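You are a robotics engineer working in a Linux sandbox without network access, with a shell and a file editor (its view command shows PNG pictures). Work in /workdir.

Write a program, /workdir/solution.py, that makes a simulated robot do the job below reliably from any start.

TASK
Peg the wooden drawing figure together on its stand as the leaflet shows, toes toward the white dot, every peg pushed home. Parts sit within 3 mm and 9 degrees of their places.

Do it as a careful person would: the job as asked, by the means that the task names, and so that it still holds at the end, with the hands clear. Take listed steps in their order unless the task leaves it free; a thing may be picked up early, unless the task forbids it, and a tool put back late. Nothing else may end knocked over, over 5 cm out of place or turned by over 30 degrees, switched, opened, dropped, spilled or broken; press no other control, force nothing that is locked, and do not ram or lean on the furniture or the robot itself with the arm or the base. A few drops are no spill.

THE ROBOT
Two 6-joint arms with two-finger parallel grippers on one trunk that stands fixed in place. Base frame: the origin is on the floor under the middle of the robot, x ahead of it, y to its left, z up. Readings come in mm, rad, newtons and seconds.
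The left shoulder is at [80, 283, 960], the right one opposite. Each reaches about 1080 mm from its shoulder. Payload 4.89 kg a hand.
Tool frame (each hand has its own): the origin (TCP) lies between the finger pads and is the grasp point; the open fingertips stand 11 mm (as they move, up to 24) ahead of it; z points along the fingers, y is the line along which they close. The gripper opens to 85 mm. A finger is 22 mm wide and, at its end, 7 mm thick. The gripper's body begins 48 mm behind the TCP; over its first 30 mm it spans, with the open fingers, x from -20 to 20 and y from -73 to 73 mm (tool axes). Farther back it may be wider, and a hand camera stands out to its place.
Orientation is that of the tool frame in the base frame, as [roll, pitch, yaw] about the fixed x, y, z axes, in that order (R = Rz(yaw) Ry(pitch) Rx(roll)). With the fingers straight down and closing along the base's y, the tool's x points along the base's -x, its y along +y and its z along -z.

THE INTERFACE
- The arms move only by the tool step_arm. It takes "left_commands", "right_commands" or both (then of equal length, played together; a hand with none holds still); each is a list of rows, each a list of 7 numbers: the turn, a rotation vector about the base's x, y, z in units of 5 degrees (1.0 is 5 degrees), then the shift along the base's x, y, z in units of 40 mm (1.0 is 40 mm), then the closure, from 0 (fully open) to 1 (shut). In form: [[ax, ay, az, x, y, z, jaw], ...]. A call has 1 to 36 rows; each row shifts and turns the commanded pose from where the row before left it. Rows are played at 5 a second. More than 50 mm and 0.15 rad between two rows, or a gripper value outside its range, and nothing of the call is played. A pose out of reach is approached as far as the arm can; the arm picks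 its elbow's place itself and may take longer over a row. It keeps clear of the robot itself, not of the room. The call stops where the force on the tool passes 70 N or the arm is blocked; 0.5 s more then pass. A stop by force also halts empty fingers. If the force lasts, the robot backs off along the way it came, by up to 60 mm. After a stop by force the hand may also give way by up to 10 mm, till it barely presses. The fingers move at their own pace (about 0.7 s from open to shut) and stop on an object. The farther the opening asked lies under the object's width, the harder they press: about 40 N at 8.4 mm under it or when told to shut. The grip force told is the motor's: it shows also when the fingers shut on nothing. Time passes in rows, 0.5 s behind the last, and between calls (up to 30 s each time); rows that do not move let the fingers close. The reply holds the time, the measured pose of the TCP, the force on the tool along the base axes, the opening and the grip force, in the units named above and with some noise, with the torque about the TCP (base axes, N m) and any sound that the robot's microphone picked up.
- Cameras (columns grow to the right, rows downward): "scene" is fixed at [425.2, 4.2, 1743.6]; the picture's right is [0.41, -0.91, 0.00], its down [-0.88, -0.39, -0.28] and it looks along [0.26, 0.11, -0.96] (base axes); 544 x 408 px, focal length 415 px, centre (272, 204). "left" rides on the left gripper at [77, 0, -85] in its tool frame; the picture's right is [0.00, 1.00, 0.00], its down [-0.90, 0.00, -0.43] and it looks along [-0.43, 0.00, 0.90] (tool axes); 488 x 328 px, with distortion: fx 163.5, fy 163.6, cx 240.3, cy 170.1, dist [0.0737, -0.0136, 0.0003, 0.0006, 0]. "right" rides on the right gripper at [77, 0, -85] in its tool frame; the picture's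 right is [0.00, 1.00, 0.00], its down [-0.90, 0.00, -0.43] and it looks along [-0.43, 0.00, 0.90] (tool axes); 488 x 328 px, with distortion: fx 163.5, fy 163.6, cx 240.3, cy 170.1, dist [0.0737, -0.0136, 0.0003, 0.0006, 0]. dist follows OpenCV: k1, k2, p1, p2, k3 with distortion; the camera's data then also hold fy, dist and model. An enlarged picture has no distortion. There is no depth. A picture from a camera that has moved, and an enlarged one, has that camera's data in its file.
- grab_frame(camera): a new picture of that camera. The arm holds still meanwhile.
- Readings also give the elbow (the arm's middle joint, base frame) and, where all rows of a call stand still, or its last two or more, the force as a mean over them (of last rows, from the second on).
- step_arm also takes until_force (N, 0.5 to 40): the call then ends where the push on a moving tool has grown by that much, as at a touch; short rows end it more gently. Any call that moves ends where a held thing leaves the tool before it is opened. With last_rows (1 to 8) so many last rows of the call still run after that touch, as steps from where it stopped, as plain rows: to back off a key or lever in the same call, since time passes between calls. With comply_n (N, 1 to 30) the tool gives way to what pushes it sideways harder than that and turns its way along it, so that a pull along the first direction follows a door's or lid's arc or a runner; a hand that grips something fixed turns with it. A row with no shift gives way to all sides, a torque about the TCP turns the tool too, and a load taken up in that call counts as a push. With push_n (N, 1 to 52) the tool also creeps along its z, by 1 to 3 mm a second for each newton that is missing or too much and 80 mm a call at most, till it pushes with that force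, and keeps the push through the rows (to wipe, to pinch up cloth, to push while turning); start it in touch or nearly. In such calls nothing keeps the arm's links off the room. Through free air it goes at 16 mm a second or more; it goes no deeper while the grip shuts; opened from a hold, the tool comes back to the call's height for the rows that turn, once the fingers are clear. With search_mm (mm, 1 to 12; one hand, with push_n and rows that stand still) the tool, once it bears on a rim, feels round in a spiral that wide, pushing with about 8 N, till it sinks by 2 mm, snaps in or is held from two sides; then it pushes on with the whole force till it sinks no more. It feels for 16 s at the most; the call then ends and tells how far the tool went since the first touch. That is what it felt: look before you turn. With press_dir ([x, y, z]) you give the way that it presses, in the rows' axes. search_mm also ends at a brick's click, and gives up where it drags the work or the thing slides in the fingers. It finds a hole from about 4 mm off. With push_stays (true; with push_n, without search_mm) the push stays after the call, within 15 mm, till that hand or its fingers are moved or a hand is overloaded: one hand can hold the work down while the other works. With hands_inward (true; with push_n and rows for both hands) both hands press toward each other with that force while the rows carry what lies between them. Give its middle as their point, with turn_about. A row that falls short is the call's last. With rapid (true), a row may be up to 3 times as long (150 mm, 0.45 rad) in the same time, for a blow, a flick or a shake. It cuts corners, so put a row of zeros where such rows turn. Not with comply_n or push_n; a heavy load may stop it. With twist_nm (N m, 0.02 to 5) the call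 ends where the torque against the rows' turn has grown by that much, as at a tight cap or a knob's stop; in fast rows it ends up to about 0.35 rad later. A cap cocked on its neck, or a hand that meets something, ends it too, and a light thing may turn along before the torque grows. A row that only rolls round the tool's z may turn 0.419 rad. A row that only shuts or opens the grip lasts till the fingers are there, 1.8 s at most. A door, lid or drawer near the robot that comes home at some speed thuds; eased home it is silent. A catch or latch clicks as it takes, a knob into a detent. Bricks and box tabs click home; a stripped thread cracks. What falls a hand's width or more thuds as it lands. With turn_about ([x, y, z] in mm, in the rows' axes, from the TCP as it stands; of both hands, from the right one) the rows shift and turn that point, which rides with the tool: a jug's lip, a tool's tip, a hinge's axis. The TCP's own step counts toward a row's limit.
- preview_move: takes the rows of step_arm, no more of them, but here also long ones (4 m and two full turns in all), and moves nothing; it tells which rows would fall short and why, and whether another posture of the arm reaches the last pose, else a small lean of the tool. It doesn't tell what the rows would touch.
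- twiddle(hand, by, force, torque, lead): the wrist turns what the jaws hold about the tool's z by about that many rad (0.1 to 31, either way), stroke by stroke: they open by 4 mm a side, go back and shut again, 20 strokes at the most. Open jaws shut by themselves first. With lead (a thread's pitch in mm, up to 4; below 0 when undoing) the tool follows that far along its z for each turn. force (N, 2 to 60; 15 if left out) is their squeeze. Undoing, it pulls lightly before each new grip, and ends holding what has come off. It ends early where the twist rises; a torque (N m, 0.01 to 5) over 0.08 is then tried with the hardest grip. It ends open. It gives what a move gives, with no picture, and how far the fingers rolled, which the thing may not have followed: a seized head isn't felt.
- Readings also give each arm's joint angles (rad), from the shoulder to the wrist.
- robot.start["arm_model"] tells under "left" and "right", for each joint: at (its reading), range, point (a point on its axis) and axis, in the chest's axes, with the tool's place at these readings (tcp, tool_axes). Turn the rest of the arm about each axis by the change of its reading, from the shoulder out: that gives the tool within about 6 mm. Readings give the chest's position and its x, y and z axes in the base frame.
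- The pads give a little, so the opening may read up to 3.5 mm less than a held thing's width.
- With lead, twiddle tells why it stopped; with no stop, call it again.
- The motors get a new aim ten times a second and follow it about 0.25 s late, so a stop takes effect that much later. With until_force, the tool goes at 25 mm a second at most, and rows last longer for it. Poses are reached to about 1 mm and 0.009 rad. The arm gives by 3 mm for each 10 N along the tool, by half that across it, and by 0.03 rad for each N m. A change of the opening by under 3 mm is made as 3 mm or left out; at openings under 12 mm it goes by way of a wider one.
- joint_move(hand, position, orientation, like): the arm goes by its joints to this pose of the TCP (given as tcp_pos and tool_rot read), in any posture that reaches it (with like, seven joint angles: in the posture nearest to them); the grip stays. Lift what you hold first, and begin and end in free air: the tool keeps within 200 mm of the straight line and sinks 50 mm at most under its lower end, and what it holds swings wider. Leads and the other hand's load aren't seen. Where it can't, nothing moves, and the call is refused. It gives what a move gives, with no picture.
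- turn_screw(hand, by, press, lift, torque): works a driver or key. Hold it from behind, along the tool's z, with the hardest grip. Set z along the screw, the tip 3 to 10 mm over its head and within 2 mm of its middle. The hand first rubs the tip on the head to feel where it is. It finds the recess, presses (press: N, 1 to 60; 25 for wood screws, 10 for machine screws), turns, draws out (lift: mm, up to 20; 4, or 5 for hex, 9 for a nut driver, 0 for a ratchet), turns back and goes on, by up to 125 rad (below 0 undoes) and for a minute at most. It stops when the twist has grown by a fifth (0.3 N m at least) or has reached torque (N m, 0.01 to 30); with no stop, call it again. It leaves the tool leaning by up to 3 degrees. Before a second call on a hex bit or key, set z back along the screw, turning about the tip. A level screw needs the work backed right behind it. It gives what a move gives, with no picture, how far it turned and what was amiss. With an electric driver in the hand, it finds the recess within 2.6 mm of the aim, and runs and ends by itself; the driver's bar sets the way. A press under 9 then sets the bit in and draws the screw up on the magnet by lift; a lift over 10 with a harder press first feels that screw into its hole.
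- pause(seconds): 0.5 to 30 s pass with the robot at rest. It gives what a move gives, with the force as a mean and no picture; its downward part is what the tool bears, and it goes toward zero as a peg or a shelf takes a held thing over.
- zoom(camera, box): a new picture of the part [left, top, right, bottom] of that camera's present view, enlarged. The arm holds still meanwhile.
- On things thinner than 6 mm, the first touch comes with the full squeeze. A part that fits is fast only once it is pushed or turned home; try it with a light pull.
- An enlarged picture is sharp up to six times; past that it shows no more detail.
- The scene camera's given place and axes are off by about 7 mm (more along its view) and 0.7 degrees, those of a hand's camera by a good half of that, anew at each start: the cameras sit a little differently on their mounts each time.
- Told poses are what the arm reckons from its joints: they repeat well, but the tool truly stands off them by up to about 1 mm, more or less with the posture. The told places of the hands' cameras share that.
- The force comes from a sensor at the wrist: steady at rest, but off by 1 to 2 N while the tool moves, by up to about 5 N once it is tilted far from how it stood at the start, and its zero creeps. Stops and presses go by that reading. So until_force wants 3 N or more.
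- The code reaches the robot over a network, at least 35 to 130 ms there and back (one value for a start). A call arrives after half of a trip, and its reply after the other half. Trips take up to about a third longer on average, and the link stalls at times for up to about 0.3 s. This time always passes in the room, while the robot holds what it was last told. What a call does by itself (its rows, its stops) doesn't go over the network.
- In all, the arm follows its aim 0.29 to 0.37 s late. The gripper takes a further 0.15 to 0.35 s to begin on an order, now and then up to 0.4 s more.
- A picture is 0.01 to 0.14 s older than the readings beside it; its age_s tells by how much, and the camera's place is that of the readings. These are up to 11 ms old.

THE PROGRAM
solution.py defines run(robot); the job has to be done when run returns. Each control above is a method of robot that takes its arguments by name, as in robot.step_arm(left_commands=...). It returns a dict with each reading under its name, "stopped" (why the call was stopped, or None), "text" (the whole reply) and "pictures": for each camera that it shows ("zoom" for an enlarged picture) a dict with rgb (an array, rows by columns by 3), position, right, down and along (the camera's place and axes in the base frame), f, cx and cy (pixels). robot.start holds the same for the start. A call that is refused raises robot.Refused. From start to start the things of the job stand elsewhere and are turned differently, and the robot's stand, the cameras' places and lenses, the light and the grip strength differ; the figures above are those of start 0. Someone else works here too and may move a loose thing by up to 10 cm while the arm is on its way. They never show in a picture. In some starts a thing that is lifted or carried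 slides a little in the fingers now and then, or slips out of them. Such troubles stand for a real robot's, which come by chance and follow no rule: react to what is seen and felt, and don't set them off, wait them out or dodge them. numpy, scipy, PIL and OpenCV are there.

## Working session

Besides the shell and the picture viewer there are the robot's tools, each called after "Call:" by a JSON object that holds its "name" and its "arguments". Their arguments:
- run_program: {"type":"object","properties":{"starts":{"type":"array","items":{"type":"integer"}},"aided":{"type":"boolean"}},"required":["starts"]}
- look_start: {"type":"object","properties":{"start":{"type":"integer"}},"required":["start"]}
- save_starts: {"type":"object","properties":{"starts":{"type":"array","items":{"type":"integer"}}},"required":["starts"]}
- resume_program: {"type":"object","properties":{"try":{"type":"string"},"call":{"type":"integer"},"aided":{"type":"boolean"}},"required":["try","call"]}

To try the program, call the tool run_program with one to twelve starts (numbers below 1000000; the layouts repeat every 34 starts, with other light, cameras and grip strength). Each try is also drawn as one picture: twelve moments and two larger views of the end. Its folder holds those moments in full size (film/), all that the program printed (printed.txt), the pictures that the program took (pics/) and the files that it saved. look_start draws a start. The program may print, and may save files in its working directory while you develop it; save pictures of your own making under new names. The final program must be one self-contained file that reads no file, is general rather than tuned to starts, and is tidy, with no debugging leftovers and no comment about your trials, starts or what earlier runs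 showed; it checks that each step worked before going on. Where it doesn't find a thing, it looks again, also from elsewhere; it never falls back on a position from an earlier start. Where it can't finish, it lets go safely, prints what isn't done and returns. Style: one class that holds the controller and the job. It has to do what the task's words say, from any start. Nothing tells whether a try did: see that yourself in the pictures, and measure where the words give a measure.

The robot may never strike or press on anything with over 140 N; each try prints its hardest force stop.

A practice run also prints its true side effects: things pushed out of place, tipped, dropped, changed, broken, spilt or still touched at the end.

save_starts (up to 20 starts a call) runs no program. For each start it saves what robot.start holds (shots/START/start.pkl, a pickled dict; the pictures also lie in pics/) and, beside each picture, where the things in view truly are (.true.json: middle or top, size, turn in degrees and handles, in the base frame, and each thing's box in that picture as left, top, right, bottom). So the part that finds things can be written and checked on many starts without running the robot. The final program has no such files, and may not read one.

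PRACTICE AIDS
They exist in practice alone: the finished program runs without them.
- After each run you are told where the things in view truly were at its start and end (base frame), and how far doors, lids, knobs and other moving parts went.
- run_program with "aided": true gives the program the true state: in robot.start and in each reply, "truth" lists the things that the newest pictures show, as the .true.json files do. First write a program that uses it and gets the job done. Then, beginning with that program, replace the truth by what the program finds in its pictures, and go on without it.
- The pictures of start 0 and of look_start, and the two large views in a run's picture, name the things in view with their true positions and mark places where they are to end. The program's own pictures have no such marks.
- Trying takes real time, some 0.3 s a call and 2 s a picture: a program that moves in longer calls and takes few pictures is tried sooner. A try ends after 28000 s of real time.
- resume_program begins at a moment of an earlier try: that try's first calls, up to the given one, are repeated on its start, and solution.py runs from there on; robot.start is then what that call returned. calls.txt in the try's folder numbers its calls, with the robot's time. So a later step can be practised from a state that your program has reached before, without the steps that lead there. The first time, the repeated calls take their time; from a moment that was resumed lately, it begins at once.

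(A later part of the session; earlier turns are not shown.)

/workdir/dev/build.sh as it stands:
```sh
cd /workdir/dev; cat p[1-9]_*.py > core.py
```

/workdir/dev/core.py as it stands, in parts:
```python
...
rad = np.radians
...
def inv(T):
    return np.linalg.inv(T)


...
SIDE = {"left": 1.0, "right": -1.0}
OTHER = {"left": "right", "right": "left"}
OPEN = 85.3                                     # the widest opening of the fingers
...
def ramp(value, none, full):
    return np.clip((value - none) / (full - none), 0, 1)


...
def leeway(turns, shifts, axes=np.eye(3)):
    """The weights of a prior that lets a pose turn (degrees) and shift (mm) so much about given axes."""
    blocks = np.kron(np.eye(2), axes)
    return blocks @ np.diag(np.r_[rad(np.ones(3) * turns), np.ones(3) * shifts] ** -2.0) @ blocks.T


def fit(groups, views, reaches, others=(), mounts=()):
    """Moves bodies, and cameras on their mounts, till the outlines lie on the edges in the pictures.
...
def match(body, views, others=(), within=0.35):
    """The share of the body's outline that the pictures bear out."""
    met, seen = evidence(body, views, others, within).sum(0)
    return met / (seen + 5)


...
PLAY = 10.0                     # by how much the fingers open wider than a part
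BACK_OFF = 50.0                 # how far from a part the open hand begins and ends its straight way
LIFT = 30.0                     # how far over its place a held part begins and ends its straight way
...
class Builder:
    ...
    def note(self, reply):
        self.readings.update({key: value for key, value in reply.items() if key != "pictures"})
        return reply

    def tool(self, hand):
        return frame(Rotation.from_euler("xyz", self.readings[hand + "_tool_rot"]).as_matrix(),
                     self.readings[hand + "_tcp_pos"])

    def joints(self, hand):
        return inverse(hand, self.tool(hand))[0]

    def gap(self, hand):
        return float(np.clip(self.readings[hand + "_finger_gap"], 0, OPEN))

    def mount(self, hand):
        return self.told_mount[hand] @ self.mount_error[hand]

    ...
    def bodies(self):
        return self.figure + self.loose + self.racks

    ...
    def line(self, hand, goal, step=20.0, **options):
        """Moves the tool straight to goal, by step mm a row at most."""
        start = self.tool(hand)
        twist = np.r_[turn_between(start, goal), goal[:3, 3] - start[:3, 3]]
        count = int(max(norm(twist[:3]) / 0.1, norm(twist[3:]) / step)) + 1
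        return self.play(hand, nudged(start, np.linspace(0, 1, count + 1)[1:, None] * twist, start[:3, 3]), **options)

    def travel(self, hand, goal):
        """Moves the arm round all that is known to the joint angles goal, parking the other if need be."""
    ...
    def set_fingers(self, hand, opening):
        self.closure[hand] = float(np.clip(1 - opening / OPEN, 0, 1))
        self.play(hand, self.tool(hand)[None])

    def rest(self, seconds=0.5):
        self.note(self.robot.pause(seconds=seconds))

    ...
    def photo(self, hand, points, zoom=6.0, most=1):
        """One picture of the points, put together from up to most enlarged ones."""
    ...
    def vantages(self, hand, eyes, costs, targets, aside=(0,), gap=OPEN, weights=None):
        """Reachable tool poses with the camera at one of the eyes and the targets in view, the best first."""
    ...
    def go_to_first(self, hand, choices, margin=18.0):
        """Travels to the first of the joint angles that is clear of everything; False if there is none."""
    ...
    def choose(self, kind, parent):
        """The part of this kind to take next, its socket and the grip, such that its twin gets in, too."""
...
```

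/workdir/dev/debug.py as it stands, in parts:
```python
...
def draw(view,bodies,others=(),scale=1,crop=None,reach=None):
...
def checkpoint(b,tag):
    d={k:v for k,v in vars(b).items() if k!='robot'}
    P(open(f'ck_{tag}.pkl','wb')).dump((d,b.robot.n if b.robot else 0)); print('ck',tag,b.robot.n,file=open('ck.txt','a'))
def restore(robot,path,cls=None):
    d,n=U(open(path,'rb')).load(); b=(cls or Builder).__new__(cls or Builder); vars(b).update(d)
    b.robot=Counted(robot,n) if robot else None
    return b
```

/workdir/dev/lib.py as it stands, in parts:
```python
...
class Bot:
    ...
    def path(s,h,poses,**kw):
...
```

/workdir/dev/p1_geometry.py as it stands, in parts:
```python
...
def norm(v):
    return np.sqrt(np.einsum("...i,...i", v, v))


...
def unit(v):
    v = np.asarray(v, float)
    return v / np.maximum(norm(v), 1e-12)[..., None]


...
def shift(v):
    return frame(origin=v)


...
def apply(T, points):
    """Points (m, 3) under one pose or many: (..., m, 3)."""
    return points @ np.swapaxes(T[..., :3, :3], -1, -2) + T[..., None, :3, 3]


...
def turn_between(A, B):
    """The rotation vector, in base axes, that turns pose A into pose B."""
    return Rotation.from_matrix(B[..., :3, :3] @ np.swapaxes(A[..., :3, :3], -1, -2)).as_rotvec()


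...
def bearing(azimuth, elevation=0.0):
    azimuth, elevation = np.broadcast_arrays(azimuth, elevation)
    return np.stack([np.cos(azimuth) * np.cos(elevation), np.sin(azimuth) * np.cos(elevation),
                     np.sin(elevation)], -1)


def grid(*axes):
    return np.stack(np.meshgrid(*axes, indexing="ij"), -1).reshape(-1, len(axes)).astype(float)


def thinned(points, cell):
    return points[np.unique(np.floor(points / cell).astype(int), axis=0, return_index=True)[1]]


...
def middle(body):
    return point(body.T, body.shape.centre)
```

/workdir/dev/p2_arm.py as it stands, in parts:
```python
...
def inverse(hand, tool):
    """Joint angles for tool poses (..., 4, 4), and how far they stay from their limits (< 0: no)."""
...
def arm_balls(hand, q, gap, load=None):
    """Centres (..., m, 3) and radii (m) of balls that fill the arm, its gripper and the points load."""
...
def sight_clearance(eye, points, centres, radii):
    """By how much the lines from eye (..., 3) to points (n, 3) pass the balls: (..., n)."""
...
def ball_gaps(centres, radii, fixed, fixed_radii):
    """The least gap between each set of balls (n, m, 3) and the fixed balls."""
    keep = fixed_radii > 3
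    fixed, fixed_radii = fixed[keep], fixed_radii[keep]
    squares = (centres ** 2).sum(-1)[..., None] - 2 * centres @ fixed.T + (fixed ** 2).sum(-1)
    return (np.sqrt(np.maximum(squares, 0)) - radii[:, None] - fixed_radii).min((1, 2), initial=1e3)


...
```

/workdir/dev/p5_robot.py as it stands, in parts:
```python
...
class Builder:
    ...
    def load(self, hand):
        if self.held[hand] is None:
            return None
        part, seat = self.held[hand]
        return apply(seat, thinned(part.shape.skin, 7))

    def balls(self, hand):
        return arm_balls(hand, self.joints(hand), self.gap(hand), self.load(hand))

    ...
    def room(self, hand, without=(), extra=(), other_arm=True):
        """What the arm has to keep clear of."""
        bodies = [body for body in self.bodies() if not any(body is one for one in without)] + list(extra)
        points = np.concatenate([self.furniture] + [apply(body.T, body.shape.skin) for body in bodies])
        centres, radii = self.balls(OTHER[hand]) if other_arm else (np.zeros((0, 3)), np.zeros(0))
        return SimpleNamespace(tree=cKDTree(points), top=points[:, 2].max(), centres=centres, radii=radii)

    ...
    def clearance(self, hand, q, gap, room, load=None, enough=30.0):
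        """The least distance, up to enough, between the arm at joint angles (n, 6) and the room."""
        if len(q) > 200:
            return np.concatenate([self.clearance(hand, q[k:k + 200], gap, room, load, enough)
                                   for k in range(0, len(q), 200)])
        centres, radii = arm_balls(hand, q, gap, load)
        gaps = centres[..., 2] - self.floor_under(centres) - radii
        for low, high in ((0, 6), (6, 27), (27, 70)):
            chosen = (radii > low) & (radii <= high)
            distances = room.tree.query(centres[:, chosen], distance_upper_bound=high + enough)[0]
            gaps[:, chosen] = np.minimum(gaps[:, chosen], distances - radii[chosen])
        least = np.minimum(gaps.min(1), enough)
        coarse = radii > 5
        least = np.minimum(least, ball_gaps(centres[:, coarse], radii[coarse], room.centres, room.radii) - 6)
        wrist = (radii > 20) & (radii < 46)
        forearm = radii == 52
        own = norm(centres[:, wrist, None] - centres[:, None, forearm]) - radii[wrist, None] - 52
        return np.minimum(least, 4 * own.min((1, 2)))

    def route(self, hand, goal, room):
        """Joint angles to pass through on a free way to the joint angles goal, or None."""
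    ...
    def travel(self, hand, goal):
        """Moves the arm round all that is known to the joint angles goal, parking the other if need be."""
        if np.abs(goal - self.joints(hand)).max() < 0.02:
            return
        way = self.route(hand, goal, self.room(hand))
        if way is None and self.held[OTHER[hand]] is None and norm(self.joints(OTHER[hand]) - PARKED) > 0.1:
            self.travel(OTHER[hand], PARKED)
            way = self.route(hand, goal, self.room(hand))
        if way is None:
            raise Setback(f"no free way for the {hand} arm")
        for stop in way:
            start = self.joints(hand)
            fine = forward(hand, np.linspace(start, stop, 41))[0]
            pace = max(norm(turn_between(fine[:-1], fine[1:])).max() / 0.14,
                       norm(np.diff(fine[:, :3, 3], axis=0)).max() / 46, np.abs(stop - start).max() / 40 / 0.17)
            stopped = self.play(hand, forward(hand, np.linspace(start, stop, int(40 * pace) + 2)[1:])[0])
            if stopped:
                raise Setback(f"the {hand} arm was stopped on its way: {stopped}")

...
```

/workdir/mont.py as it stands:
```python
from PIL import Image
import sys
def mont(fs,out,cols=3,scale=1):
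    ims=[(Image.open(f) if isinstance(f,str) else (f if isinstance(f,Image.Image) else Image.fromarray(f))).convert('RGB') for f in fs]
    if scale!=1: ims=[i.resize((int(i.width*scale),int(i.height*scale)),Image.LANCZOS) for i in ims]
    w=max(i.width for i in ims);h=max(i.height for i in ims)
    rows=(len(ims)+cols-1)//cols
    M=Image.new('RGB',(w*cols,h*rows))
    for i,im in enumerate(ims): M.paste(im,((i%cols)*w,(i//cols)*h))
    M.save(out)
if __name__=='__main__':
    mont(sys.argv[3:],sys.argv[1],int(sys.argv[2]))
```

```bash
cd /workdir && cat > dev/p7_job.py <<'EOF'

    # ------------------------------------------------------------ close looks

    def eye(self, hand):
        return (self.tool(hand) @ self.mount(hand))[:3, 3]

    def close_up(self, hand, bodies, around=None, margin=8.0):
        """A picture of the bodies, or of as much of them as lies within 45 mm of the point around."""
        points = np.concatenate([apply(body.T, thinned(body.shape.skin, 5)) for body in bodies])
        if around is not None:
            points = points[norm(points - around) < 45]
        return self.photo(hand, (points[:, None] + margin * np.r_[np.eye(3), -np.eye(3)]).reshape(-1, 3), 6.0, 2)

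    def go_and_watch(self, hand, targets, axis, earlier=(), subjects=()):
        """Takes the camera to where it sees the targets from the side of the axis, and not as from earlier eyes."""
        centre = targets.mean(0)
        spots = grid(rad(np.arange(0, 360, 15)), rad([3, 15, 28, 42, 58]), (150, 200, 270))
        eyes = centre + spots[:, 2:] * bearing(spots[:, 0], spots[:, 1])
        ways = unit(eyes - centre)
        knowledge = (np.eye(3) - ways[:, :, None] * ways[:, None]) * (150 / spots[:, 2, None, None]) ** 2 + 0.05 * np.eye(3)
        for way in (unit(eye - centre) for eye in earlier):
            knowledge += np.eye(3) - np.outer(way, way)
        costs = 0.4 * np.sqrt(np.trace(inv(knowledge), axis1=1, axis2=2)) * (2 if len(earlier) else 0.4) + (ways @ axis) ** 2
        centres, radii = arm_balls(OTHER[hand], self.joints(OTHER[hand]), self.gap(OTHER[hand]))
        costs += 2.5 * (sight_clearance(eyes, targets, centres, radii) < 0.5).mean(1)
        others = [body for body in self.bodies() if not any(body is one for one in subjects)]
        tree = cKDTree(np.concatenate([self.furniture] + [apply(body.T, body.shape.skin) for body in others]))
        lines = centre + np.linspace(0.15, 1, 40)[:, None] * (eyes - centre)[:, None]
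        costs += 1.5 * ramp(tree.query(lines, distance_upper_bound=10)[0].min(1), 10, 3)
        keep = np.flatnonzero(tree.query(eyes)[0] > 40)
        keep = keep[np.argsort(costs[keep])[:170]]
        return self.go_to_first(hand, self.vantages(hand, eyes[keep], costs[keep], targets, (0, -22, 22), self.gap(hand))[0], 14)
EOF
sh dev/build.sh
cat > dev/exp.py <<'EOF'
from debug import *
from PIL import Image
sys.path.insert(0,'/workdir')
from mont import mont
def F(b,h): return np.array(b.readings[h+'_force'])
def Q(b,h): return np.array(b.readings[h+'_wrist_torque'])
def off(A,B): return np.r_[np.degrees(turn_between(A,B)),B[:3,3]-A[:3,3]]
def local(A,B): M=inv(A)@B; return np.r_[np.degrees(turn_between(np.eye(4),M)),M[:3,3]]
def pick(b,g,ims,squeeze=True):
    h,part=g.hand,g.part; part.T=g.source
    b.set_fingers(h,min(g.width+PLAY,OPEN))
    b.travel(h,inverse(h,part.T@g.hold@shift(-BACK_OFF*Z))[0]); b.rest()
    v=b.close_up(h,[part]); T0=part.T
    fit([([part],leeway(2,1))],[v],(2,1.5,1,.7),b.bodies()); print(' look',part.kind,h,round(match(part,[v],b.bodies(),.6),2),off(T0,part.T))
    ims.append(draw(v,[part],b.bodies(),crop=(middle(part),45,330)))
    goal=part.T@g.hold
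    r=b.line(h,goal@shift(-8*Z),15); r=b.line(h,goal,4); e=off(goal,b.tool(h))
    b.set_fingers(h,0); b.rest(); print(' gap',b.gap(h),'w',g.width,'grip',b.readings[h+'_finger_force'],'F',F(b,h),'err',e)
    b.loose=[p for p in b.loose if p is not part]; b.held[h]=(part,inv(b.tool(h))@part.T)
    r=b.line(h,shift(LIFT*Z)@b.tool(h),8); b.rest()
    part.T=b.tool(h)@b.held[h][1]; T0=part.T; v=b.close_up(h,[part])
    fit([([part],leeway(4,1.5))],[v],(3,2,1.5,1,.7,.5),b.bodies()); print(' held',r,b.gap(h),round(match(part,[v],b.bodies()),2),local(T0,part.T))
    ims.append(draw(v,[part],b.bodies(),crop=(middle(part),45,330)))
    b.held[h]=(part,inv(b.tool(h))@part.T)
def joint_look(b,g,ims=None):
    h,part=g.hand,g.part; part.T=b.tool(h)@b.held[h][1]; T0=part.T
    rel=inv(g.parents[0].T)@g.target; P0=g.target
    vs=[b.close_up(k,[part]+g.parents,g.target[:3,3]+10*g.target[:3,2] if part.kind!='foot' else None) for k in (h,OTHER[h])]
    fit([(b.figure,leeway([.1,.1,.5],1)),([part],leeway(3,1.5))],vs,(2.5,2,1.5,1,.7,.5),b.bodies(),mounts=[([v],leeway(.06,.6)) for v in vs])
    g.target=g.parents[0].T@rel; b.held[h]=(part,inv(b.tool(h))@part.T)
    print(' joint m',round(match(part,vs,b.bodies()),2),round(match(g.parents[0],vs,b.bodies()+[part]),2),'dpart',local(T0,part.T),'dfig',off(P0,g.target)[2:],'rel',local(g.target,part.T))
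    if ims is not None: ims+=[draw(v,[part]+b.figure,b.bodies(),crop=(g.target[:3,3]+10*g.target[:3,2],40,330)) for v in vs]
    return vs
def hover(b,g,ims):
    h,part=g.hand,g.part
    b.travel(h,inverse(h,g.target@shift(LIFT*Z)@inv(b.held[h][1]))[0])
    b.line(h,g.target@shift(14*Z)@inv(b.held[h][1]),8)
    targets=apply(g.target,grid((-4,4),(-4,4),(-1,5,12)))
    part.T=b.tool(h)@b.held[h][1]
    ok=b.go_and_watch(OTHER[h],targets,g.target[:3,2],[b.eye(h)],g.parents)
    for k in range(2):
        joint_look(b,g,ims if k else None)
        goal=g.target@shift(12*Z)@inv(b.held[h][1]); b.line(h,goal,4); b.rest(); print(' move err',off(goal,b.tool(h)))
def push(b,g,limit=40,step=1.0,depth=-14):
    h=g.hand; R=g.target[:3,:3]; F0=F(b,h); Q0=Q(b,h); rows=[]; z=12
    while z>depth:
        z-=step
        r=b.note(b.robot.step_arm(**{h+'_commands':[[0,0,0,*(-R[:,2]*step/40),b.closure[h]]]})); b.rest()
        p=local(g.target,b.tool(h)@b.held[h][1]); f=(F(b,h)-F0)@R
        print(f'  cmd {z:.1f} pos',p[3:],'F',f.round(1),'Q',((Q(b,h)-Q0)@R).round(2),r['stopped'] or '',[l for l in r['text'].split('\n') if 'sound' in l or 'hear' in l] or '')
        if f[2]>limit or r['stopped']: break
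def let_go(b,g):
    h,part=g.hand,g.part
    b.set_fingers(h,min(g.width+PLAY,OPEN)); b.held[h]=None; part.T=g.target; b.figure.append(part)
    b.line(h,b.tool(h)@shift(-BACK_OFF*Z),15); b.rest()
def verify(b,g,ims):
    part=g.part; rel=inv(g.parents[0].T)@g.target
    vs=[b.close_up(k,[part]+g.parents,g.target[:3,3] if part.kind!='foot' else None) for k in SIDE]
    fit([([p for p in b.figure if p is not part],leeway([.1,.1,.5],1)),([part],leeway(3,2))],vs,(3,2,1.5,1,.7,.5),b.bodies(),mounts=[([v],leeway(.06,.6)) for v in vs])
    print(' seat',round(match(part,vs,b.bodies()),2),local(g.parents[0].T@rel,part.T),'fig moved',off(g.target,g.parents[0].T@rel)[2:])
    ims+=[draw(v,b.figure,b.bodies(),crop=(g.target[:3,3]+5*g.target[:3,2],40,330)) for v in vs]
EOF
cat > solution.py <<'EOF'
import sys; sys.path.insert(0,'/workdir/dev')
from exp import *
def run(robot):
    b=restore(robot,'/workdir/runs/011_start1/ck_survey.pkl'); ims=[]
    try:
        for kind,parent in [('foot','stand'),('foot','stand'),('shin','foot')][:1]:
            g=b.choose(kind,parent)
            pick(b,g,ims); hover(b,g,ims); push(b,g,45,1.5); print(b.readings['text']); let_go(b,g); verify(b,g,ims)
            checkpoint(b,f'{len(b.figure)-1}')
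    finally: mont(ims,'m.png',3)
EOF
```

```text
(no output)
```

Call:
{"name": "resume_program", "arguments": {"try": "011_start1", "call": 174}}

```text
start 1: the program ran to its end; ended at 281 s after 72 calls; force stops 0; side effects: none; picture: runs/012_start1/film.png
truly, at the start (base frame, mm): figure stand middle [689.0, 54.0, 748.0], turned 131.0 degrees; wooden foot middle [738.0, 262.0, 753.0], turned -171.0 degrees; wooden shin middle [690.0, 363.0, 772.0], turned -90.0 degrees; wooden thigh middle [630.0, 386.0, 747.0], turned 177.0 degrees; wooden foot middle [611.0, -172.0, 753.0], turned -17.0 degrees; wooden shin middle [879.0, -263.0, 772.0], turned -90.0 degrees; wooden thigh middle [750.0, -377.0, 739.0], turned 44.0 degrees; wooden pelvis middle [823.0, 155.0, 757.0], turned -136.0 degrees; waist ball middle [913.0, -300.0, 752.0], turned -115.0 degrees; wooden chest middle [879.0, -107.0, 769.0], turned -90.0 degrees; wooden neck middle [897.0, 125.0, 750.0], turned -40.0 degrees; wooden head middle [883.0, 19.0, 758.0], turned 3.0 degrees; red beret middle [829.0, 279.0, 749.0], turned -165.0 degrees; wooden upper arm middle [674.0, 166.0, 764.0], turned 134.0 degrees; wooden forearm middle [614.0, 348.0, 760.0], turned -71.0 degrees; wooden hand middle [690.0, 285.0, 758.0], turned -90.0 degrees
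truly, at the end (base frame, mm): figure stand middle [689.0, 54.0, 748.0], turned 131.0 degrees; wooden foot middle [739.0, 262.0, 753.0], turned -171.0 degrees; wooden shin middle [690.0, 363.0, 772.0], turned -90.0 degrees; wooden thigh middle [630.0, 386.0, 747.0], turned 177.0 degrees; wooden foot middle [704.0, 50.0, 763.0], turned 131.0 degrees; wooden shin middle [880.0, -263.0, 772.0], turned -90.0 degrees; wooden thigh middle [750.0, -377.0, 739.0], turned 44.0 degrees; wooden pelvis middle [823.0, 155.0, 757.0], turned -136.0 degrees; waist ball middle [913.0, -301.0, 752.0], turned -115.0 degrees; wooden chest middle [880.0, -107.0, 769.0], turned -90.0 degrees; wooden neck middle [897.0, 124.0, 750.0], turned -40.0 degrees; wooden head middle [883.0, 19.0, 758.0], turned 3.0 degrees; red beret middle [829.0, 279.0, 749.0], turned -165.0 degrees; wooden upper arm middle [674.0, 166.0, 764.0], turned 134.0 degrees; wooden forearm middle [614.0, 348.0, 760.0], turned -71.0 degrees; wooden hand middle [690.0, 285.0, 758.0], turned -90.0 degrees
.81]
 move err [ 0.01 -0.2  -0.02 -0.41 -0.21 -0.19]
 joint m 0.75 0.58 dpart [ 0.09 -0.27 -0.11 -0.01  0.07  0.07] dfig [-0.04  0.   -0.05  0.04] rel [ 0.24 -0.41 -0.09 -0.13 -0.28 11.81]
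 move err [-0.39  0.26 -0.08 -0.26  0.06 -0.15]
  cmd 10.5 pos [-0.25 -0.41 10.92] F [-0.3 -0.4 -0. ] Q [ 0.03 -0.05  0.  ]  
  cmd 9.0 pos [ 0.11 -0.46  8.92] F [0.1 0.2 0. ] Q [-0.01 -0.06  0.03]  
  cmd 7.5 pos [-0.03 -0.47  8.02] F [-0.3 -0.2 -0.3] Q [ 0.01 -0.06  0.01]  
  cmd 6.0 pos [ 0.04 -0.39  5.82] F [-0.5 -0.1  0.1] Q [ 0.01 -0.08 -0.01]  
  cmd 4.5 pos [-0.04 -0.33  4.92] F [-0.1 -0.1  0.1] Q [ 0.01 -0.02  0.  ]  
  cmd 3.0 pos [-0.11 -0.26  2.82] F [-0.1 -0.4  0.1] Q [ 0.05 -0.03  0.  ]  
  cmd 1.5 pos [-0.04 -0.33  1.92] F [-0.1 -0.2  0.2] Q [ 0.02 -0.03  0.  ]  
  cmd 0.0 pos [ 0.17 -0.2   0.1 ] F [-0.3 -0.3  1.4] Q [ 0.07 -0.05  0.01]  
  cmd -1.5 pos [ 0.22 -0.15  0.08] F [-1.  -0.7  4.5] Q [ 0.09 -0.04  0.  ]  
  cmd -3.0 pos [ 0.22 -0.13 -0.02] F [-2.2 -1.   6.7] Q [ 0.14 -0.11 -0.01]  
  cmd -4.5 pos [ 0.22 -0.09 -0.04] F [-2.8 -1.4  8.6] Q [ 0.18 -0.1   0.02]  
  cmd -6.0 pos [ 0.2  -0.12 -0.16] F [-4.  -2.1 12.8] Q [ 0.22 -0.06  0.02]  
  cmd -7.5 pos [ 0.2  -0.12 -0.16] F [-5.  -2.2 14.9] Q [ 0.21 -0.11  0.  ]  
  cmd -9.0 pos [ 0.22 -0.09 -0.17] F [-6.5 -2.7 18.9] Q [ 0.19 -0.12  0.02]  
  cmd -10.5 pos [ 0.29 -0.02 -0.17] F [-6.8 -3.2 21.1] Q [ 0.2  -0.07  0.01]  
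  cmd -12.0 pos [ 0.33  0.01 -0.28] F [-8.3 -3.9 25.5] Q [ 0.2  -0.07  0.01]  
  cmd -13.5 pos [ 0.33  0.01 -0.28] F [-9.2 -4.3 27.2] Q [ 0.22 -0.09  0.02]  
  cmd -15.0 pos [ 0.4   0.08 -0.28] F [-10.5  -4.9  31.6] Q [ 0.18 -0.07  0.04]  
time: 275.5
left_tcp_pos: [703.6, 50.5, 780.6]
left_tool_rot: [-3.141, 0.007, -0.855]
left_force: [-10.4, 5.0, 31.6]
left_mean force: [-10.17, 5.08, 31.57]
left_wrist_torque: [0.02, -0.15, 0.04]
left_finger_gap: 33.6
left_finger_force: 40.5
left_joint angles: [0.34, 0.824, 0.0, 1.361, 2.178, 1.573, 2.627]
left_elbow: [352.0, 309.0, 1248.9]
right_tcp_pos: [661.9, 44.6, 806.9]
right_tool_rot: [2.578, 1.063, 2.363]
right_force: [1.7, -0.3, 1.7]
right_mean force: [1.53, -0.2, 1.91]
right_wrist_torque: [0.02, 0.33, 0.0]
right_finger_gap: 85.3
right_finger_force: 0.0
right_joint angles: [0.698, 1.059, 0.0, 1.583, 3.613, 2.325, 0.728]
right_elbow: [338.9, -176.0, 1168.1]
chest position: [-0.7, 0.0, 960.1]
chest axes: [[1.0, 0.0, 0.001], [0.0, 1.0, 0.0], [-0.001, 0.0, 1.0]]
 seat 0.82 [-0.55  0.5  -0.87 -0.25 -0.15  0.19] fig moved [-0.04  0.13 -0.07  0.04]
```

```bash
cd /workdir && head -8 runs/012_start1/printed.txt; tail -30 runs/012_start1/calls.txt | cut -c1-150 | head -12; ls runs/012_start1
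```

```text
 look foot left 0.93 [ 0.64  0.09  0.12  0.03  0.08 -0.31]
 gap 33.6 w 33.7 grip 40.3 F [-0.1  0.5  0.4] err [ 0.06 -0.16  0.2   0.25 -0.05  0.21]
 held None 33.6 0.8 [-0.07 -0.77  0.89 -0.4   0.32 -0.39]
 joint m 0.75 0.58 dpart [ 0.04  0.29 -0.28  0.7  -0.55  0.39] dfig [-0.11 -0.39  0.05  0.16] rel [-0.02  0.34 -0.02  1.05 -0.94 14.81]
 move err [ 0.01 -0.2  -0.02 -0.41 -0.21 -0.19]
 joint m 0.75 0.58 dpart [ 0.09 -0.27 -0.11 -0.01  0.07  0.07] dfig [-0.04  0.   -0.05  0.04] rel [ 0.24 -0.41 -0.09 -0.13 -0.28 11.81]
 move err [-0.39  0.26 -0.08 -0.26  0.06 -0.15]
  cmd 10.5 pos [-0.25 -0.41 10.92] F [-0.3 -0.4 -0. ] Q [ 0.03 -0.05  0.  ]  
217 252.2 s pause
218 253.2 s step_arm
219 254.3 s pause
220 255.3 s step_arm
221 256.4 s pause
222 257.4 s step_arm
223 258.5 s pause
224 259.6 s step_arm
225 260.7 s pause
226 261.7 s step_arm
227 262.8 s pause
228 263.8 s step_arm
calls.log
calls.txt
ck.txt
ck_1.pkl
film
film.png
m.png
pics
printed.txt
solution.py
```

View /workdir/runs/012_start1/m.png

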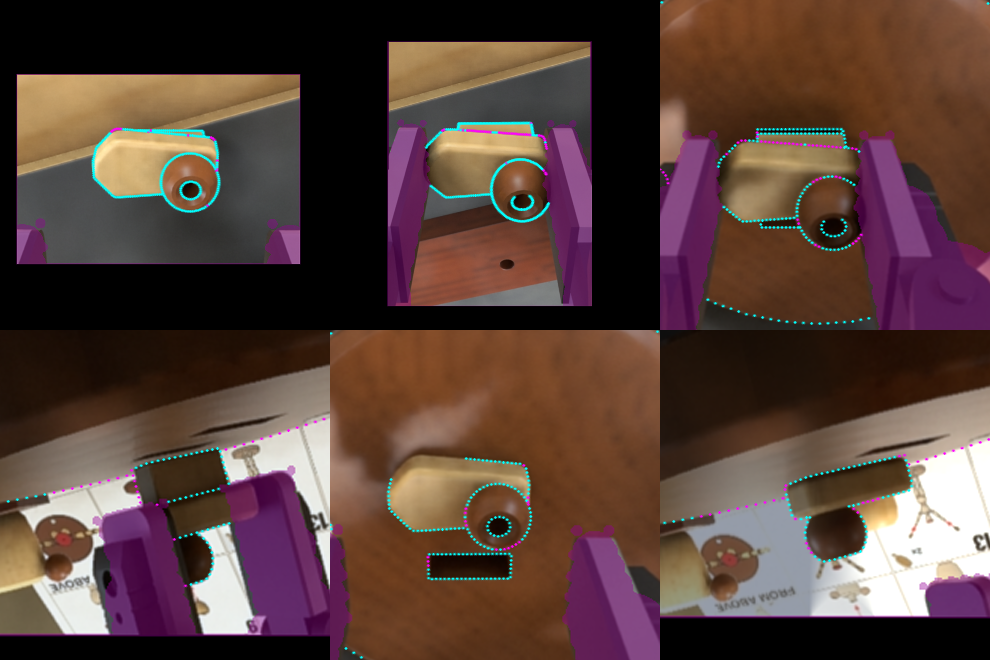

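```bash
cd /workdir && python - <<'EOF'
p='dev/p7_job.py'; s=open(p).read()
s=s.replace("rad([3, 15, 28, 42, 58])","rad([8, 18, 30, 43, 58])").replace("+ (ways @ axis) ** 2","+ 2 * (ways @ axis - 0.35) ** 2")
open(p,'w').write(s)
EOF
sh dev/build.sh
cat >> dev/exp.py <<'EOF'
KNOWN=('time','left_','right_','chest')
def odd(r): return [l for l in r['text'].split('\n') if l and not l.startswith(KNOWN)]
def move(b,h,d,**kw):
    r=b.note(b.robot.step_arm(**{h+'_commands':[[0,0,0,*(np.array(d)/40),b.closure[h]]]+[[0]*6+[b.closure[h]]]*2},**kw))
    if odd(r): print('   ',odd(r))
    return r
def drive(b,g,F0,force,step,zmax=3,tag='',verbose=False,most=40):
    """steps along the axis till the force passes; nulls the side force"""
    h=g.hand; R=g.target[:3,:3]; log=[]
    for k in range(most):
        f=(F(b,h)-F0)@R; side=np.r_[f[:2],0]*.12*(norm(f[:2])>1)
        r=move(b,h,R@(np.array([0,0,-step])+side))
        p=local(g.target,b.tool(h)@b.held[h][1]); f=(F(b,h)-F0)@R; log.append(f'{p[5]:.1f}:{f[2]:.1f}'+(f'({f[0]:.0f},{f[1]:.0f})' if norm(f[:2])>2 else ''))
        if (f[2]-force)*step>0 or r['stopped'] or (step<0 and p[5]>zmax): break
    print('  ',tag,*(log if verbose else log[-4:]))
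EOF
cat > solution.py <<'EOF'
import sys; sys.path.insert(0,'/workdir/dev')
from exp import *
def run(robot):
    b=restore(robot,'/workdir/runs/012_start1/ck_1.pkl'); ims=[]
    try:
        for kind,parent in [('foot','stand'),('shin','foot')]:
            g=b.choose(kind,parent)
            pick(b,g,ims); hover(b,g,ims); F0=F(b,g.hand); b.g=g; checkpoint(b,f'hover{len(b.figure)}')
            for k,f in enumerate((3,10,20,30,42)):
                drive(b,g,F0,f,1.5,tag=f'push {f}',verbose=k==0); drive(b,g,F0,-4,-1.5,tag='pull')
            drive(b,g,F0,42,2,tag='push'); drive(b,g,F0,1,-2,tag='relax')
            let_go(b,g); verify(b,g,ims)
            checkpoint(b,f'{len(b.figure)-1}')
    finally: mont(ims,'m.png',6,.7)
EOF
cat runs/012_start1/ck.txt
```

```text
ck 1 246
```

Call:
{"name": "resume_program", "arguments": {"try": "012_start1", "call": 246}}

```text
start 1: the program ran to its end; ended at 785 s after 361 calls; force stops 0; side effects: none; picture: runs/013_start1/film.png
truly, at the start (base frame, mm): figure stand middle [689.0, 54.0, 748.0], turned 131.0 degrees; wooden foot middle [738.0, 262.0, 753.0], turned -171.0 degrees; wooden shin middle [690.0, 363.0, 772.0], turned -90.0 degrees; wooden thigh middle [630.0, 386.0, 747.0], turned 177.0 degrees; wooden foot middle [611.0, -172.0, 753.0], turned -17.0 degrees; wooden shin middle [879.0, -263.0, 772.0], turned -90.0 degrees; wooden thigh middle [750.0, -377.0, 739.0], turned 44.0 degrees; wooden pelvis middle [823.0, 155.0, 757.0], turned -136.0 degrees; waist ball middle [913.0, -300.0, 752.0], turned -115.0 degrees; wooden chest middle [879.0, -107.0, 769.0], turned -90.0 degrees; wooden neck middle [897.0, 125.0, 750.0], turned -40.0 degrees; wooden head middle [883.0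, 19.0, 758.0], turned 3.0 degrees; red beret middle [829.0, 279.0, 749.0], turned -165.0 degrees; wooden upper arm middle [674.0, 166.0, 764.0], turned 134.0 degrees; wooden forearm middle [614.0, 348.0, 760.0], turned -71.0 degrees; wooden hand middle [690.0, 285.0, 758.0], turned -90.0 degrees
truly, at the end (base frame, mm): figure stand middle [689.0, 54.0, 748.0], turned 131.0 degrees; wooden foot middle [686.0, 64.0, 766.0], turned -168.0 degrees; wooden shin middle [656.0, 56.0, 765.0], turned 23.0 degrees; wooden thigh middle [630.0, 386.0, 747.0], turned 177.0 degrees; wooden foot middle [704.0, 50.0, 763.0], turned 131.0 degrees; wooden shin middle [880.0, -264.0, 772.0], turned -90.0 degrees; wooden thigh middle [750.0, -377.0, 739.0], turned 44.0 degrees; wooden pelvis middle [823.0, 155.0, 757.0], turned -136.0 degrees; waist ball middle [914.0, -301.0, 752.0], turned -115.0 degrees; wooden chest middle [880.0, -108.0, 769.0], turned -90.0 degrees; wooden neck middle [897.0, 124.0, 750.0], turned -40.0 degrees; wooden head middle [883.0, 18.0, 758.0], turned 3.0 degrees; red beret middle [829.0, 279.0, 749.0], turned -165.0 degrees; wooden upper arm middle [674.0, 166.0, 764.0], turned 134.0 degrees; wooden forearm middle [614.0, 348.0, 760.0], turned -71.0 degrees; wooden hand middle [690.0, 285.0, 758.0], turned -90.0 degrees
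 allow a turn about the tool's z of: [5.585, -0.349]"]
    ["left joints allow a turn about the tool's z of: [5.585, -0.349]"]
    ["left joints allow a turn about the tool's z of: [5.585, -0.349]"]
    ["left joints allow a turn about the tool's z of: [5.585, -0.349]"]
    ["left joints allow a turn about the tool's z of: [5.585, -0.349]"]
    ["left joints allow a turn about the tool's z of: [5.585, -0.349]"]
    ["left joints allow a turn about the tool's z of: [5.585, -0.349]"]
    ["left joints allow a turn about the tool's z of: [5.585, -0.349]"]
    ["left joints allow a turn about the tool's z of: [5.585, -0.349]"]
    ["left joints allow a turn about the tool's z of: [5.585, -0.349]"]
    ["left joints allow a turn about the tool's z of: [5.585, -0.349]"]
    ["left joints allow a turn about the tool's z of: [5.585, -0.349]"]
    ["left joints allow a turn about the tool's z of: [5.585, -0.349]"]
    ["left joints allow a turn about the tool's z of: [5.585, -0.349]"]
    ["left joints allow a turn about the tool's z of: [5.585, -0.349]"]
    ["left joints allow a turn about the tool's z of: [5.585, -0.349]"]
    ["left joints allow a turn about the tool's z of: [5.585, -0.349]"]
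    ["left joints allow a turn about the tool's z of: [5.585, -0.349]"]
    ["left joints allow a turn about the tool's z of: [5.585, -0.349]"]
    ["left joints allow a turn about the tool's z of: [5.585, -0.349]"]
   push -19.0:31.3(-2,-3) -19.2:35.4(-3,-2) -19.3:39.7(-2,-3) -19.3:43.8(-3,-1)
    ["left joints allow a turn about the tool's z of: [5.585, -0.349]"]
    ["left joints allow a turn about the tool's z of: [5.585, -0.349]"]
    ["left joints allow a turn about the tool's z of: [5.585, -0.349]"]
    ["left joints allow a turn about the tool's z of: [5.585, -0.349]"]
    ["left joints allow a turn about the tool's z of: [5.585, -0.349]"]
    ["left joints allow a turn about the tool's z of: [5.585, -0.349]"]
    ["left joints allow a turn about the tool's z of: [5.585, -0.349]"]
    ["left joints allow a turn about the tool's z of: [5.585, -0.349]"]
    ["left joints allow a turn about the tool's z of: [5.585, -0.349]"]
    ["left joints allow a turn about the tool's z of: [5.585, -0.349]"]
    ["left joints allow a turn about the tool's z of: [5.585, -0.349]"]
    ["left joints allow a turn about the tool's z of: [5.585, -0.349]"]
   relax -18.7:7.8 -18.6:4.2 -18.6:3.0 -17.5:0.3
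 seat 0.1 [ 0.09  1.38 -0.05  0.63 -0.44 -0.52] fig moved [ 0.04 -0.01  0.21  0.08]
```

```bash
cd /workdir && grep -v "joints allow" runs/013_start1/printed.txt | cut -c1-260; cat runs/013_start1/ck.txt
```

```text
 look foot left 0.88 [-0.44  0.03  0.19  0.35 -0.33 -0.17]
 gap 33.6 w 33.7 grip 40.9 F [0.3 0.6 0.6] err [-0.13 -0.04 -0.19  0.17 -0.29 -0.05]
 held None 33.6 0.73 [ 0.45  0.38  0.33  0.41 -0.26 -0.9 ]
 joint m 0.2 0.47 dpart [-0.52  1.14 -0.35 -1.57 -0.3  -0.04] dfig [ 0.25  0.32 -0.28  0.11] rel [-0.76  0.82 -0.81 -2.16 -0.   14.23]
 move err [ 0.11  0.14  0.07  0.2  -0.24 -0.31]
 joint m 0.23 0.51 dpart [ 0.58 -0.49 -0.2  -0.44 -0.48  0.03] dfig [-0.03  0.01  0.15 -0.03] rel [ 0.56 -0.29 -0.11 -0.08 -0.61 11.76]
 move err [-0.05  0.05 -0.12 -0.34  0.38  0.26]
   push 3 10.8:-0.3 8.9:-0.3 7.7:-0.5 6.2:1.0 6.2:2.7 6.2:6.8
   pull 6.2:4.4
   push 10 6.1:6.7 6.1:8.8 5.8:12.0
   pull 5.8:8.2
   push 20 2.1:18.2 1.1:19.2 0.4:19.9(2,2) -0.4:21.7
   pull 0.1:0.0 1.6:-0.1 3.0:-0.4 4.3:-0.4
   push 30 -0.6:22.9(-3,-2) -0.6:26.5 -0.6:28.4 -0.7:32.6(-3,-0)
   pull -0.4:0.3 1.8:-0.2 2.9:-0.0 4.7:-0.3
   push 42 -0.8:35.0(-3,-3) -0.8:38.6 -0.8:40.6(-1,-2) -0.8:44.8(-3,-1)
   pull -0.4:0.2 1.7:-0.1 2.7:-0.3 4.8:-0.4
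   push -0.5:30.6(-3,-0) -0.5:35.0(-3,-3) -0.5:38.6 -0.6:42.5(-3,-0)
   relax -0.4:9.2(3,3) -0.4:6.0(2,0) -0.3:2.4(3,0) 0.7:-0.2
 seat 0.1 [-0.33  0.1   0.12 -0.63 -1.13 -0.2 ] fig moved [ 0.04  0.16 -0.22  0.01]
 look shin left 0.95 [-0.18  0.32  0.   -0.28 -0.57 -0.26]
 gap 15.5 w 16.2 grip 41.0 F [0.4 0.4 0.4] err [ 0.12  0.16 -0.31 -0.45  0.3  -0.55]
 held None 15.5 0.74 [-0.79 -0.18  0.11  0.05  0.1   0.17]
 joint m 0.77 0.04 dpart [ 0.21 -0.17  0.03  0.41  0.33  0.12] dfig [ 0.02 -0.12 -0.05 -0.07] rel [ 0.18 -0.26  0.06 -0.13  0.44 13.98]
 move err [0.24 0.12 0.   0.26 0.44 0.18]
 joint m 0.76 0.06 dpart [-0.01  0.02  0.05 -0.05 -0.24 -0.25] dfig [ 0.04 -0.05 -0.07 -0.04] rel [ 0.07  0.29  0.02 -0.41  0.38 11.97]
 move err [-0.05 -0.29  0.02 -0.8  -0.42 -0.23]
   push 3 11.0:-0.2 8.7:0.1 7.7:-0.1 5.6:-0.0 5.1:0.9 4.9:4.3
   pull 5.1:0.5
   push 10 4.9:4.1 4.8:6.5 4.7:10.2
   pull 4.5:7.0
   push 20 4.2:14.1 4.1:17.8 3.6:19.0 2.7:20.4
   pull 2.5:6.4 2.6:2.7 2.8:0.9 4.9:0.0
   push 30 -17.0:23.9(-1,-2) -17.1:25.6 -17.2:27.4 -17.4:31.5(-1,-2)
   pull -1.8:-0.4 0.2:0.1 1.2:-0.3 3.1:-0.4
   push 42 -17.8:34.3(-4,-1) -17.9:35.9(-2,-1) -17.9:37.7(-2,-1) -18.0:42.1(-4,-1)
   pull -2.0:-0.1 0.1:-0.2 0.8:-0.3 3.0:-0.1
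   push -19.0:31.3(-2,-3) -19.2:35.4(-3,-2) -19.3:39.7(-2,-3) -19.3:43.8(-3,-1)
   relax -18.7:7.8 -18.6:4.2 -18.6:3.0 -17.5:0.3
 seat 0.1 [ 0.09  1.38 -0.05  0.63 -0.44 -0.52] fig moved [ 0.04 -0.01  0.21  0.08]
ck hover2 279
ck 2 405
ck hover3 436
ck 3 607
```

View /workdir/runs/013_start1/m.png

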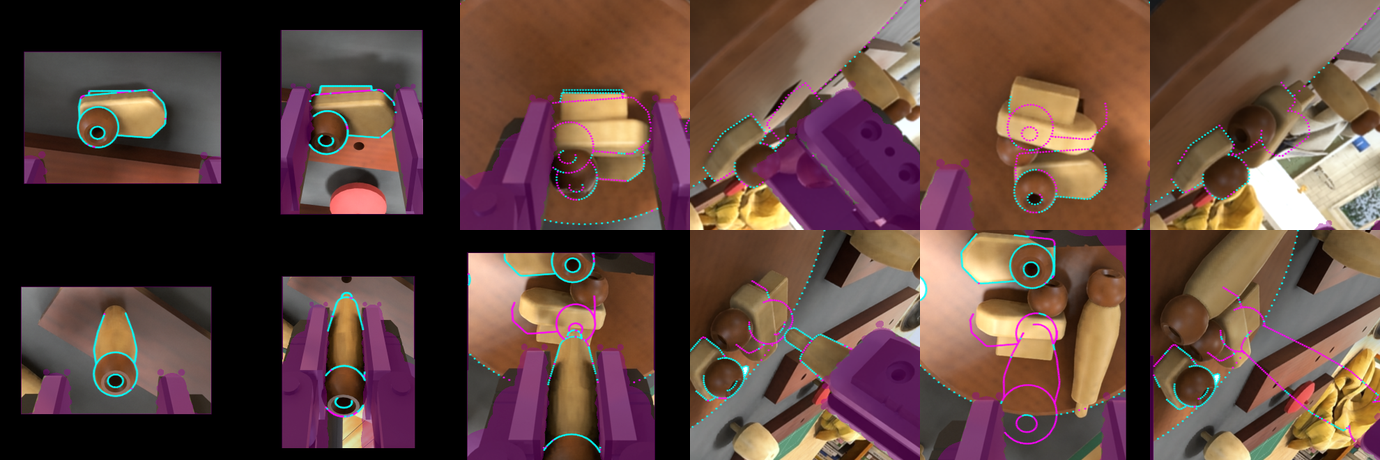

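```bash
cd /workdir && sed -i "s/def odd(r): return \[l for l in r\['text'\].split('\\\\n') if l and not l.startswith(KNOWN)\]/def odd(r): return [l for l in r['text'].split('\\\\n') if l and not l.startswith(KNOWN) and 'joints allow' not in l]/" dev/exp.py && grep -n "def odd" dev/exp.py; head -24 runs/013_start1/calls.log
cat > solution.py <<'EOF'
import sys; sys.path.insert(0,'/workdir/dev')
from exp import *
def run(robot):
    b=restore(robot,'/workdir/runs/012_start1/ck_1.pkl'); ims=[]
    try:
        g=b.choose('foot','stand'); pick(b,g,ims); h=g.hand
        play=b.play
        def spy(hand,poses,**kw):
            for k in range(0,len(poses),6):
                r=play(hand,poses[k:k+6],**kw); g.part.T=b.tool(h)@b.held[h][1]
                print(hand,b.tool(hand)[:3,3],b.gap(h),b.readings[h+'_finger_force'],r)
                ims.append(draw(b.close_up(h,[g.part]),[g.part],crop=(middle(g.part),35,330)))
        b.play=spy
        b.travel(h,inverse(h,g.target@shift(LIFT*Z)@inv(b.held[h][1]))[0])
        b.line(h,g.target@shift(14*Z)@inv(b.held[h][1]),8)
        targets=apply(g.target,grid((-4,4),(-4,4),(-1,5,12)))
        ok=b.go_and_watch(OTHER[h],targets,g.target[:3,2],[b.eye(h)],g.parents)
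    finally: mont(ims,'m.png',6,.7)
EOF
```

```text
63:def odd(r): return [l for l in r['text'].split('\n') if l and not l.startswith(KNOWN) and 'joints allow' not in l]
247 step_arm {'left_commands': 1} 282.5 None
248 step_arm {'left_commands': 3} 283.9 None
249 step_arm {'left_commands': 16} 287.9 None
250 pause {'seconds': 0.5} 289.1 None
252 step_arm {'left_commands': 3} 290.6 None
253 step_arm {'left_commands': 2} 291.8 None
254 step_arm {'left_commands': 1} 293.9 None
255 pause {'seconds': 0.5} 295.0 None
256 step_arm {'left_commands': 4} 296.6 None
257 pause {'seconds': 0.5} 297.8 None
260 step_arm {'left_commands': 8} 300.8 None
261 step_arm {'left_commands': 3} 302.2 None
262 step_arm {'left_commands': 2} 303.4 None
263 step_arm {'right_commands': 3} 306.7 None
264 step_arm {'right_commands': 9} 309.3 None
265 step_arm {'right_commands': 4} 311.0 None
266 step_arm {'right_commands': 4} 312.6 None
267 pause {'seconds': 0.5} 313.7 None
272 step_arm {'left_commands': 1} 315.4 None
273 pause {'seconds': 0.5} 316.6 None
278 step_arm {'left_commands': 1} 318.2 None
279 pause {'seconds': 0.5} 319.4 None
280 step_arm {'left_commands': 3} 320.8 None
281 step_arm {'left_commands': 3} 322.2 None
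```

Call:
{"name": "resume_program", "arguments": {"try": "012_start1", "call": 246}}

```text
start 1: the program ran to its end; ended at 334 s after 62 calls; force stops 0; side effects: figure foot is still touched; picture: runs/014_start1/film.png
truly, at the start (base frame, mm): figure stand middle [689.0, 54.0, 748.0], turned 131.0 degrees; wooden foot middle [738.0, 262.0, 753.0], turned -171.0 degrees; wooden shin middle [690.0, 363.0, 772.0], turned -90.0 degrees; wooden thigh middle [630.0, 386.0, 747.0], turned 177.0 degrees; wooden foot middle [611.0, -172.0, 753.0], turned -17.0 degrees; wooden shin middle [879.0, -263.0, 772.0], turned -90.0 degrees; wooden thigh middle [750.0, -377.0, 739.0], turned 44.0 degrees; wooden pelvis middle [823.0, 155.0, 757.0], turned -136.0 degrees; waist ball middle [913.0, -300.0, 752.0], turned -115.0 degrees; wooden chest middle [879.0, -107.0, 769.0], turned -90.0 degrees; wooden neck middle [897.0, 125.0, 750.0], turned -40.0 degrees; wooden head middle [883.0, 19.0, 758.0], turned 3.0 degrees; red beret middle [829.0, 279.0, 749.0], turned -165.0 degrees; wooden upper arm middle [674.0, 166.0, 764.0], turned 134.0 degrees; wooden forearm middle [614.0, 348.0, 760.0], turned -71.0 degrees; wooden hand middle [690.0, 285.0, 758.0], turned -90.0 degrees
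truly, at the end (base frame, mm): figure stand middle [689.0, 54.0, 748.0], turned 131.0 degrees; wooden foot middle [687.0, 70.0, 776.0], turned 131.0 degrees; wooden shin middle [690.0, 363.0, 772.0], turned -90.0 degrees; wooden thigh middle [630.0, 386.0, 747.0], turned 177.0 degrees; wooden foot middle [704.0, 50.0, 763.0], turned 131.0 degrees; wooden shin middle [880.0, -263.0, 772.0], turned -90.0 degrees; wooden thigh middle [750.0, -377.0, 739.0], turned 44.0 degrees; wooden pelvis middle [823.0, 155.0, 757.0], turned -136.0 degrees; waist ball middle [913.0, -301.0, 752.0], turned -115.0 degrees; wooden neck middle [897.0, 124.0, 750.0], turned -40.0 degrees; wooden head middle [883.0, 19.0, 758.0], turned 3.0 degrees; red beret middle [829.0, 279.0, 749.0], turned -165.0 degrees; wooden upper arm middle [674.0, 166.0, 764.0], turned 134.0 degrees; wooden upper arm middle [919.0, -251.0, 764.0], turned -173.0 degrees; black project board middle [775.0, 50.0, 740.0], turned -90.0 degrees; drawing figure leaflet middle [1067.0, 36.0, 863.0], turned -87.0 degrees
 look foot left 0.9 [-0.42  0.11  0.16  0.17 -0.24 -0.19]
 gap 33.6 w 33.7 grip 40.9 F [0.1 0.7 0.5] err [-0.32  0.2   0.25 -0.38 -0.07 -0.73]
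 held None 33.6 0.75 [ 0.47  0.43  0.23  0.42 -0.27 -0.86]
left [ 742.7  293.9 1059.5] 33.6 40.3 None
left [ 644.3  318.1 1298.1] 33.6 40.7 None
left [ 619.8  320.6 1333. ] 33.6 40.6 None
left [ 714.5  219.  1128.5] 33.6 40.8 None
left [710.6 104.  892.1] 33.6 40.9 None
left [686.7  70.1 811. ] 33.6 41.1 None
left [686.9  70.3 794.3] 33.6 40.5 None
right [646.4  38.7 812.2] 33.6 40.7 None
right [495.6   7.3 881.7] 33.6 40.2 None
right [ 679.1 -127.1  924.6] 33.6 40.4 None
right [ 779.3 -345.6  998.5] 33.6 40.8 None
right [ 770.9 -551.4 1079.1] 33.6 41.0 None
right [ 821.1 -340.7  926.4] 33.6 40.5 None
right [ 799.9 -108.5  843.3] 33.6 40.5 None
right [775.9   0.4 826.4] 33.6 40.9 None
right [770.9   3.6 792.5] 33.6 40.6 None
```

View /workdir/runs/014_start1/m.png

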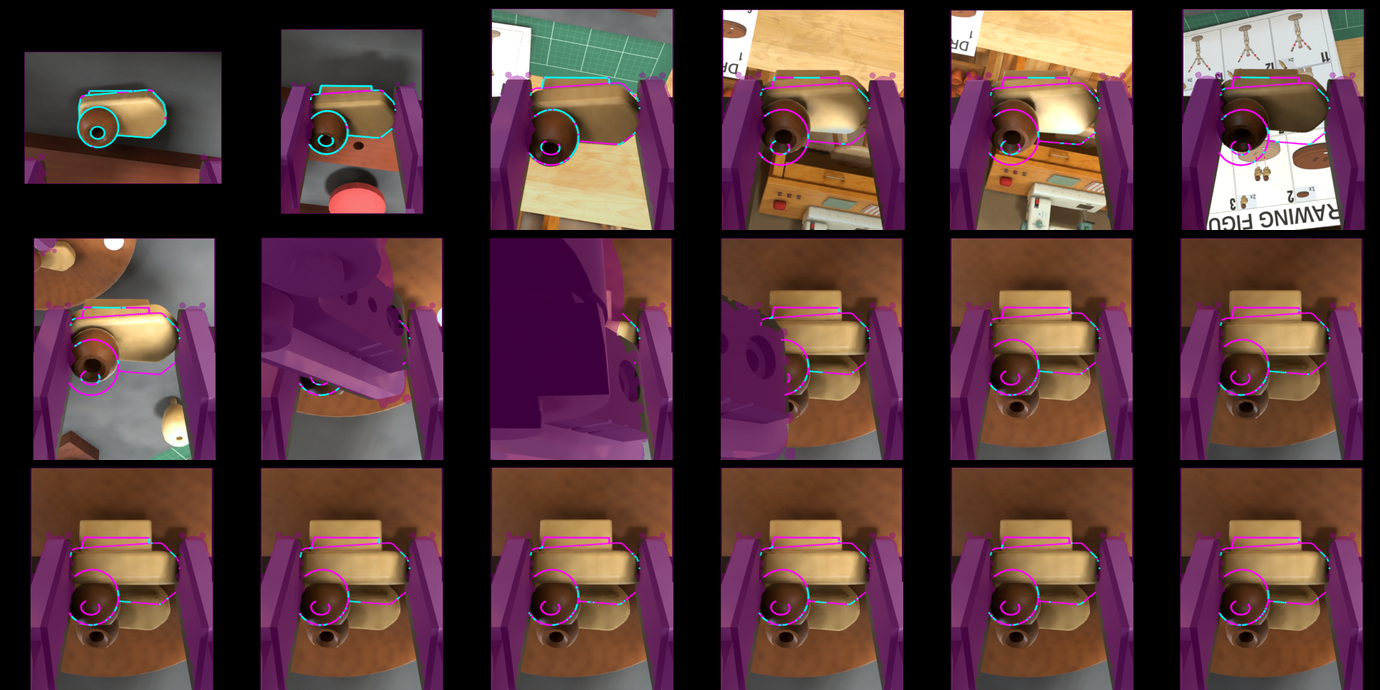

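```bash
cd /workdir && python - <<'EOF'
p='dev/p5_robot.py'; s=open(p).read()
s=s.replace('''        coarse = radii > 5
        least = np.minimum(least, ball_gaps(centres[:, coarse], radii[coarse], room.centres, room.radii) - 6)
''','''        least = np.minimum(least, ball_gaps(centres, radii, room.centres, room.radii) - 6)
''')
s=s.replace('''        way = self.route(hand, goal, self.room(hand))
        if way is None and self.held''','''        crowded = ball_gaps(*arm_balls(hand, goal[None], self.gap(hand), self.load(hand)), *self.balls(OTHER[hand]))[0] < 18
        way = None if crowded else self.route(hand, goal, self.room(hand))
        if way is None and self.held''')
open(p,'w').write(s)
EOF
sh dev/build.sh; sed -i "s/        g=b.choose('foot','stand'); pick(b,g,ims); h=g.hand/        g=b.choose('foot','stand'); b.travel('right',PARKED); pick(b,g,ims); h=g.hand/; s/range(0,len(poses),6)/range(0,len(poses),4)/; s/poses\[k:k+6\]/poses[k:k+4]/" solution.py
```

```text
(no output)
```

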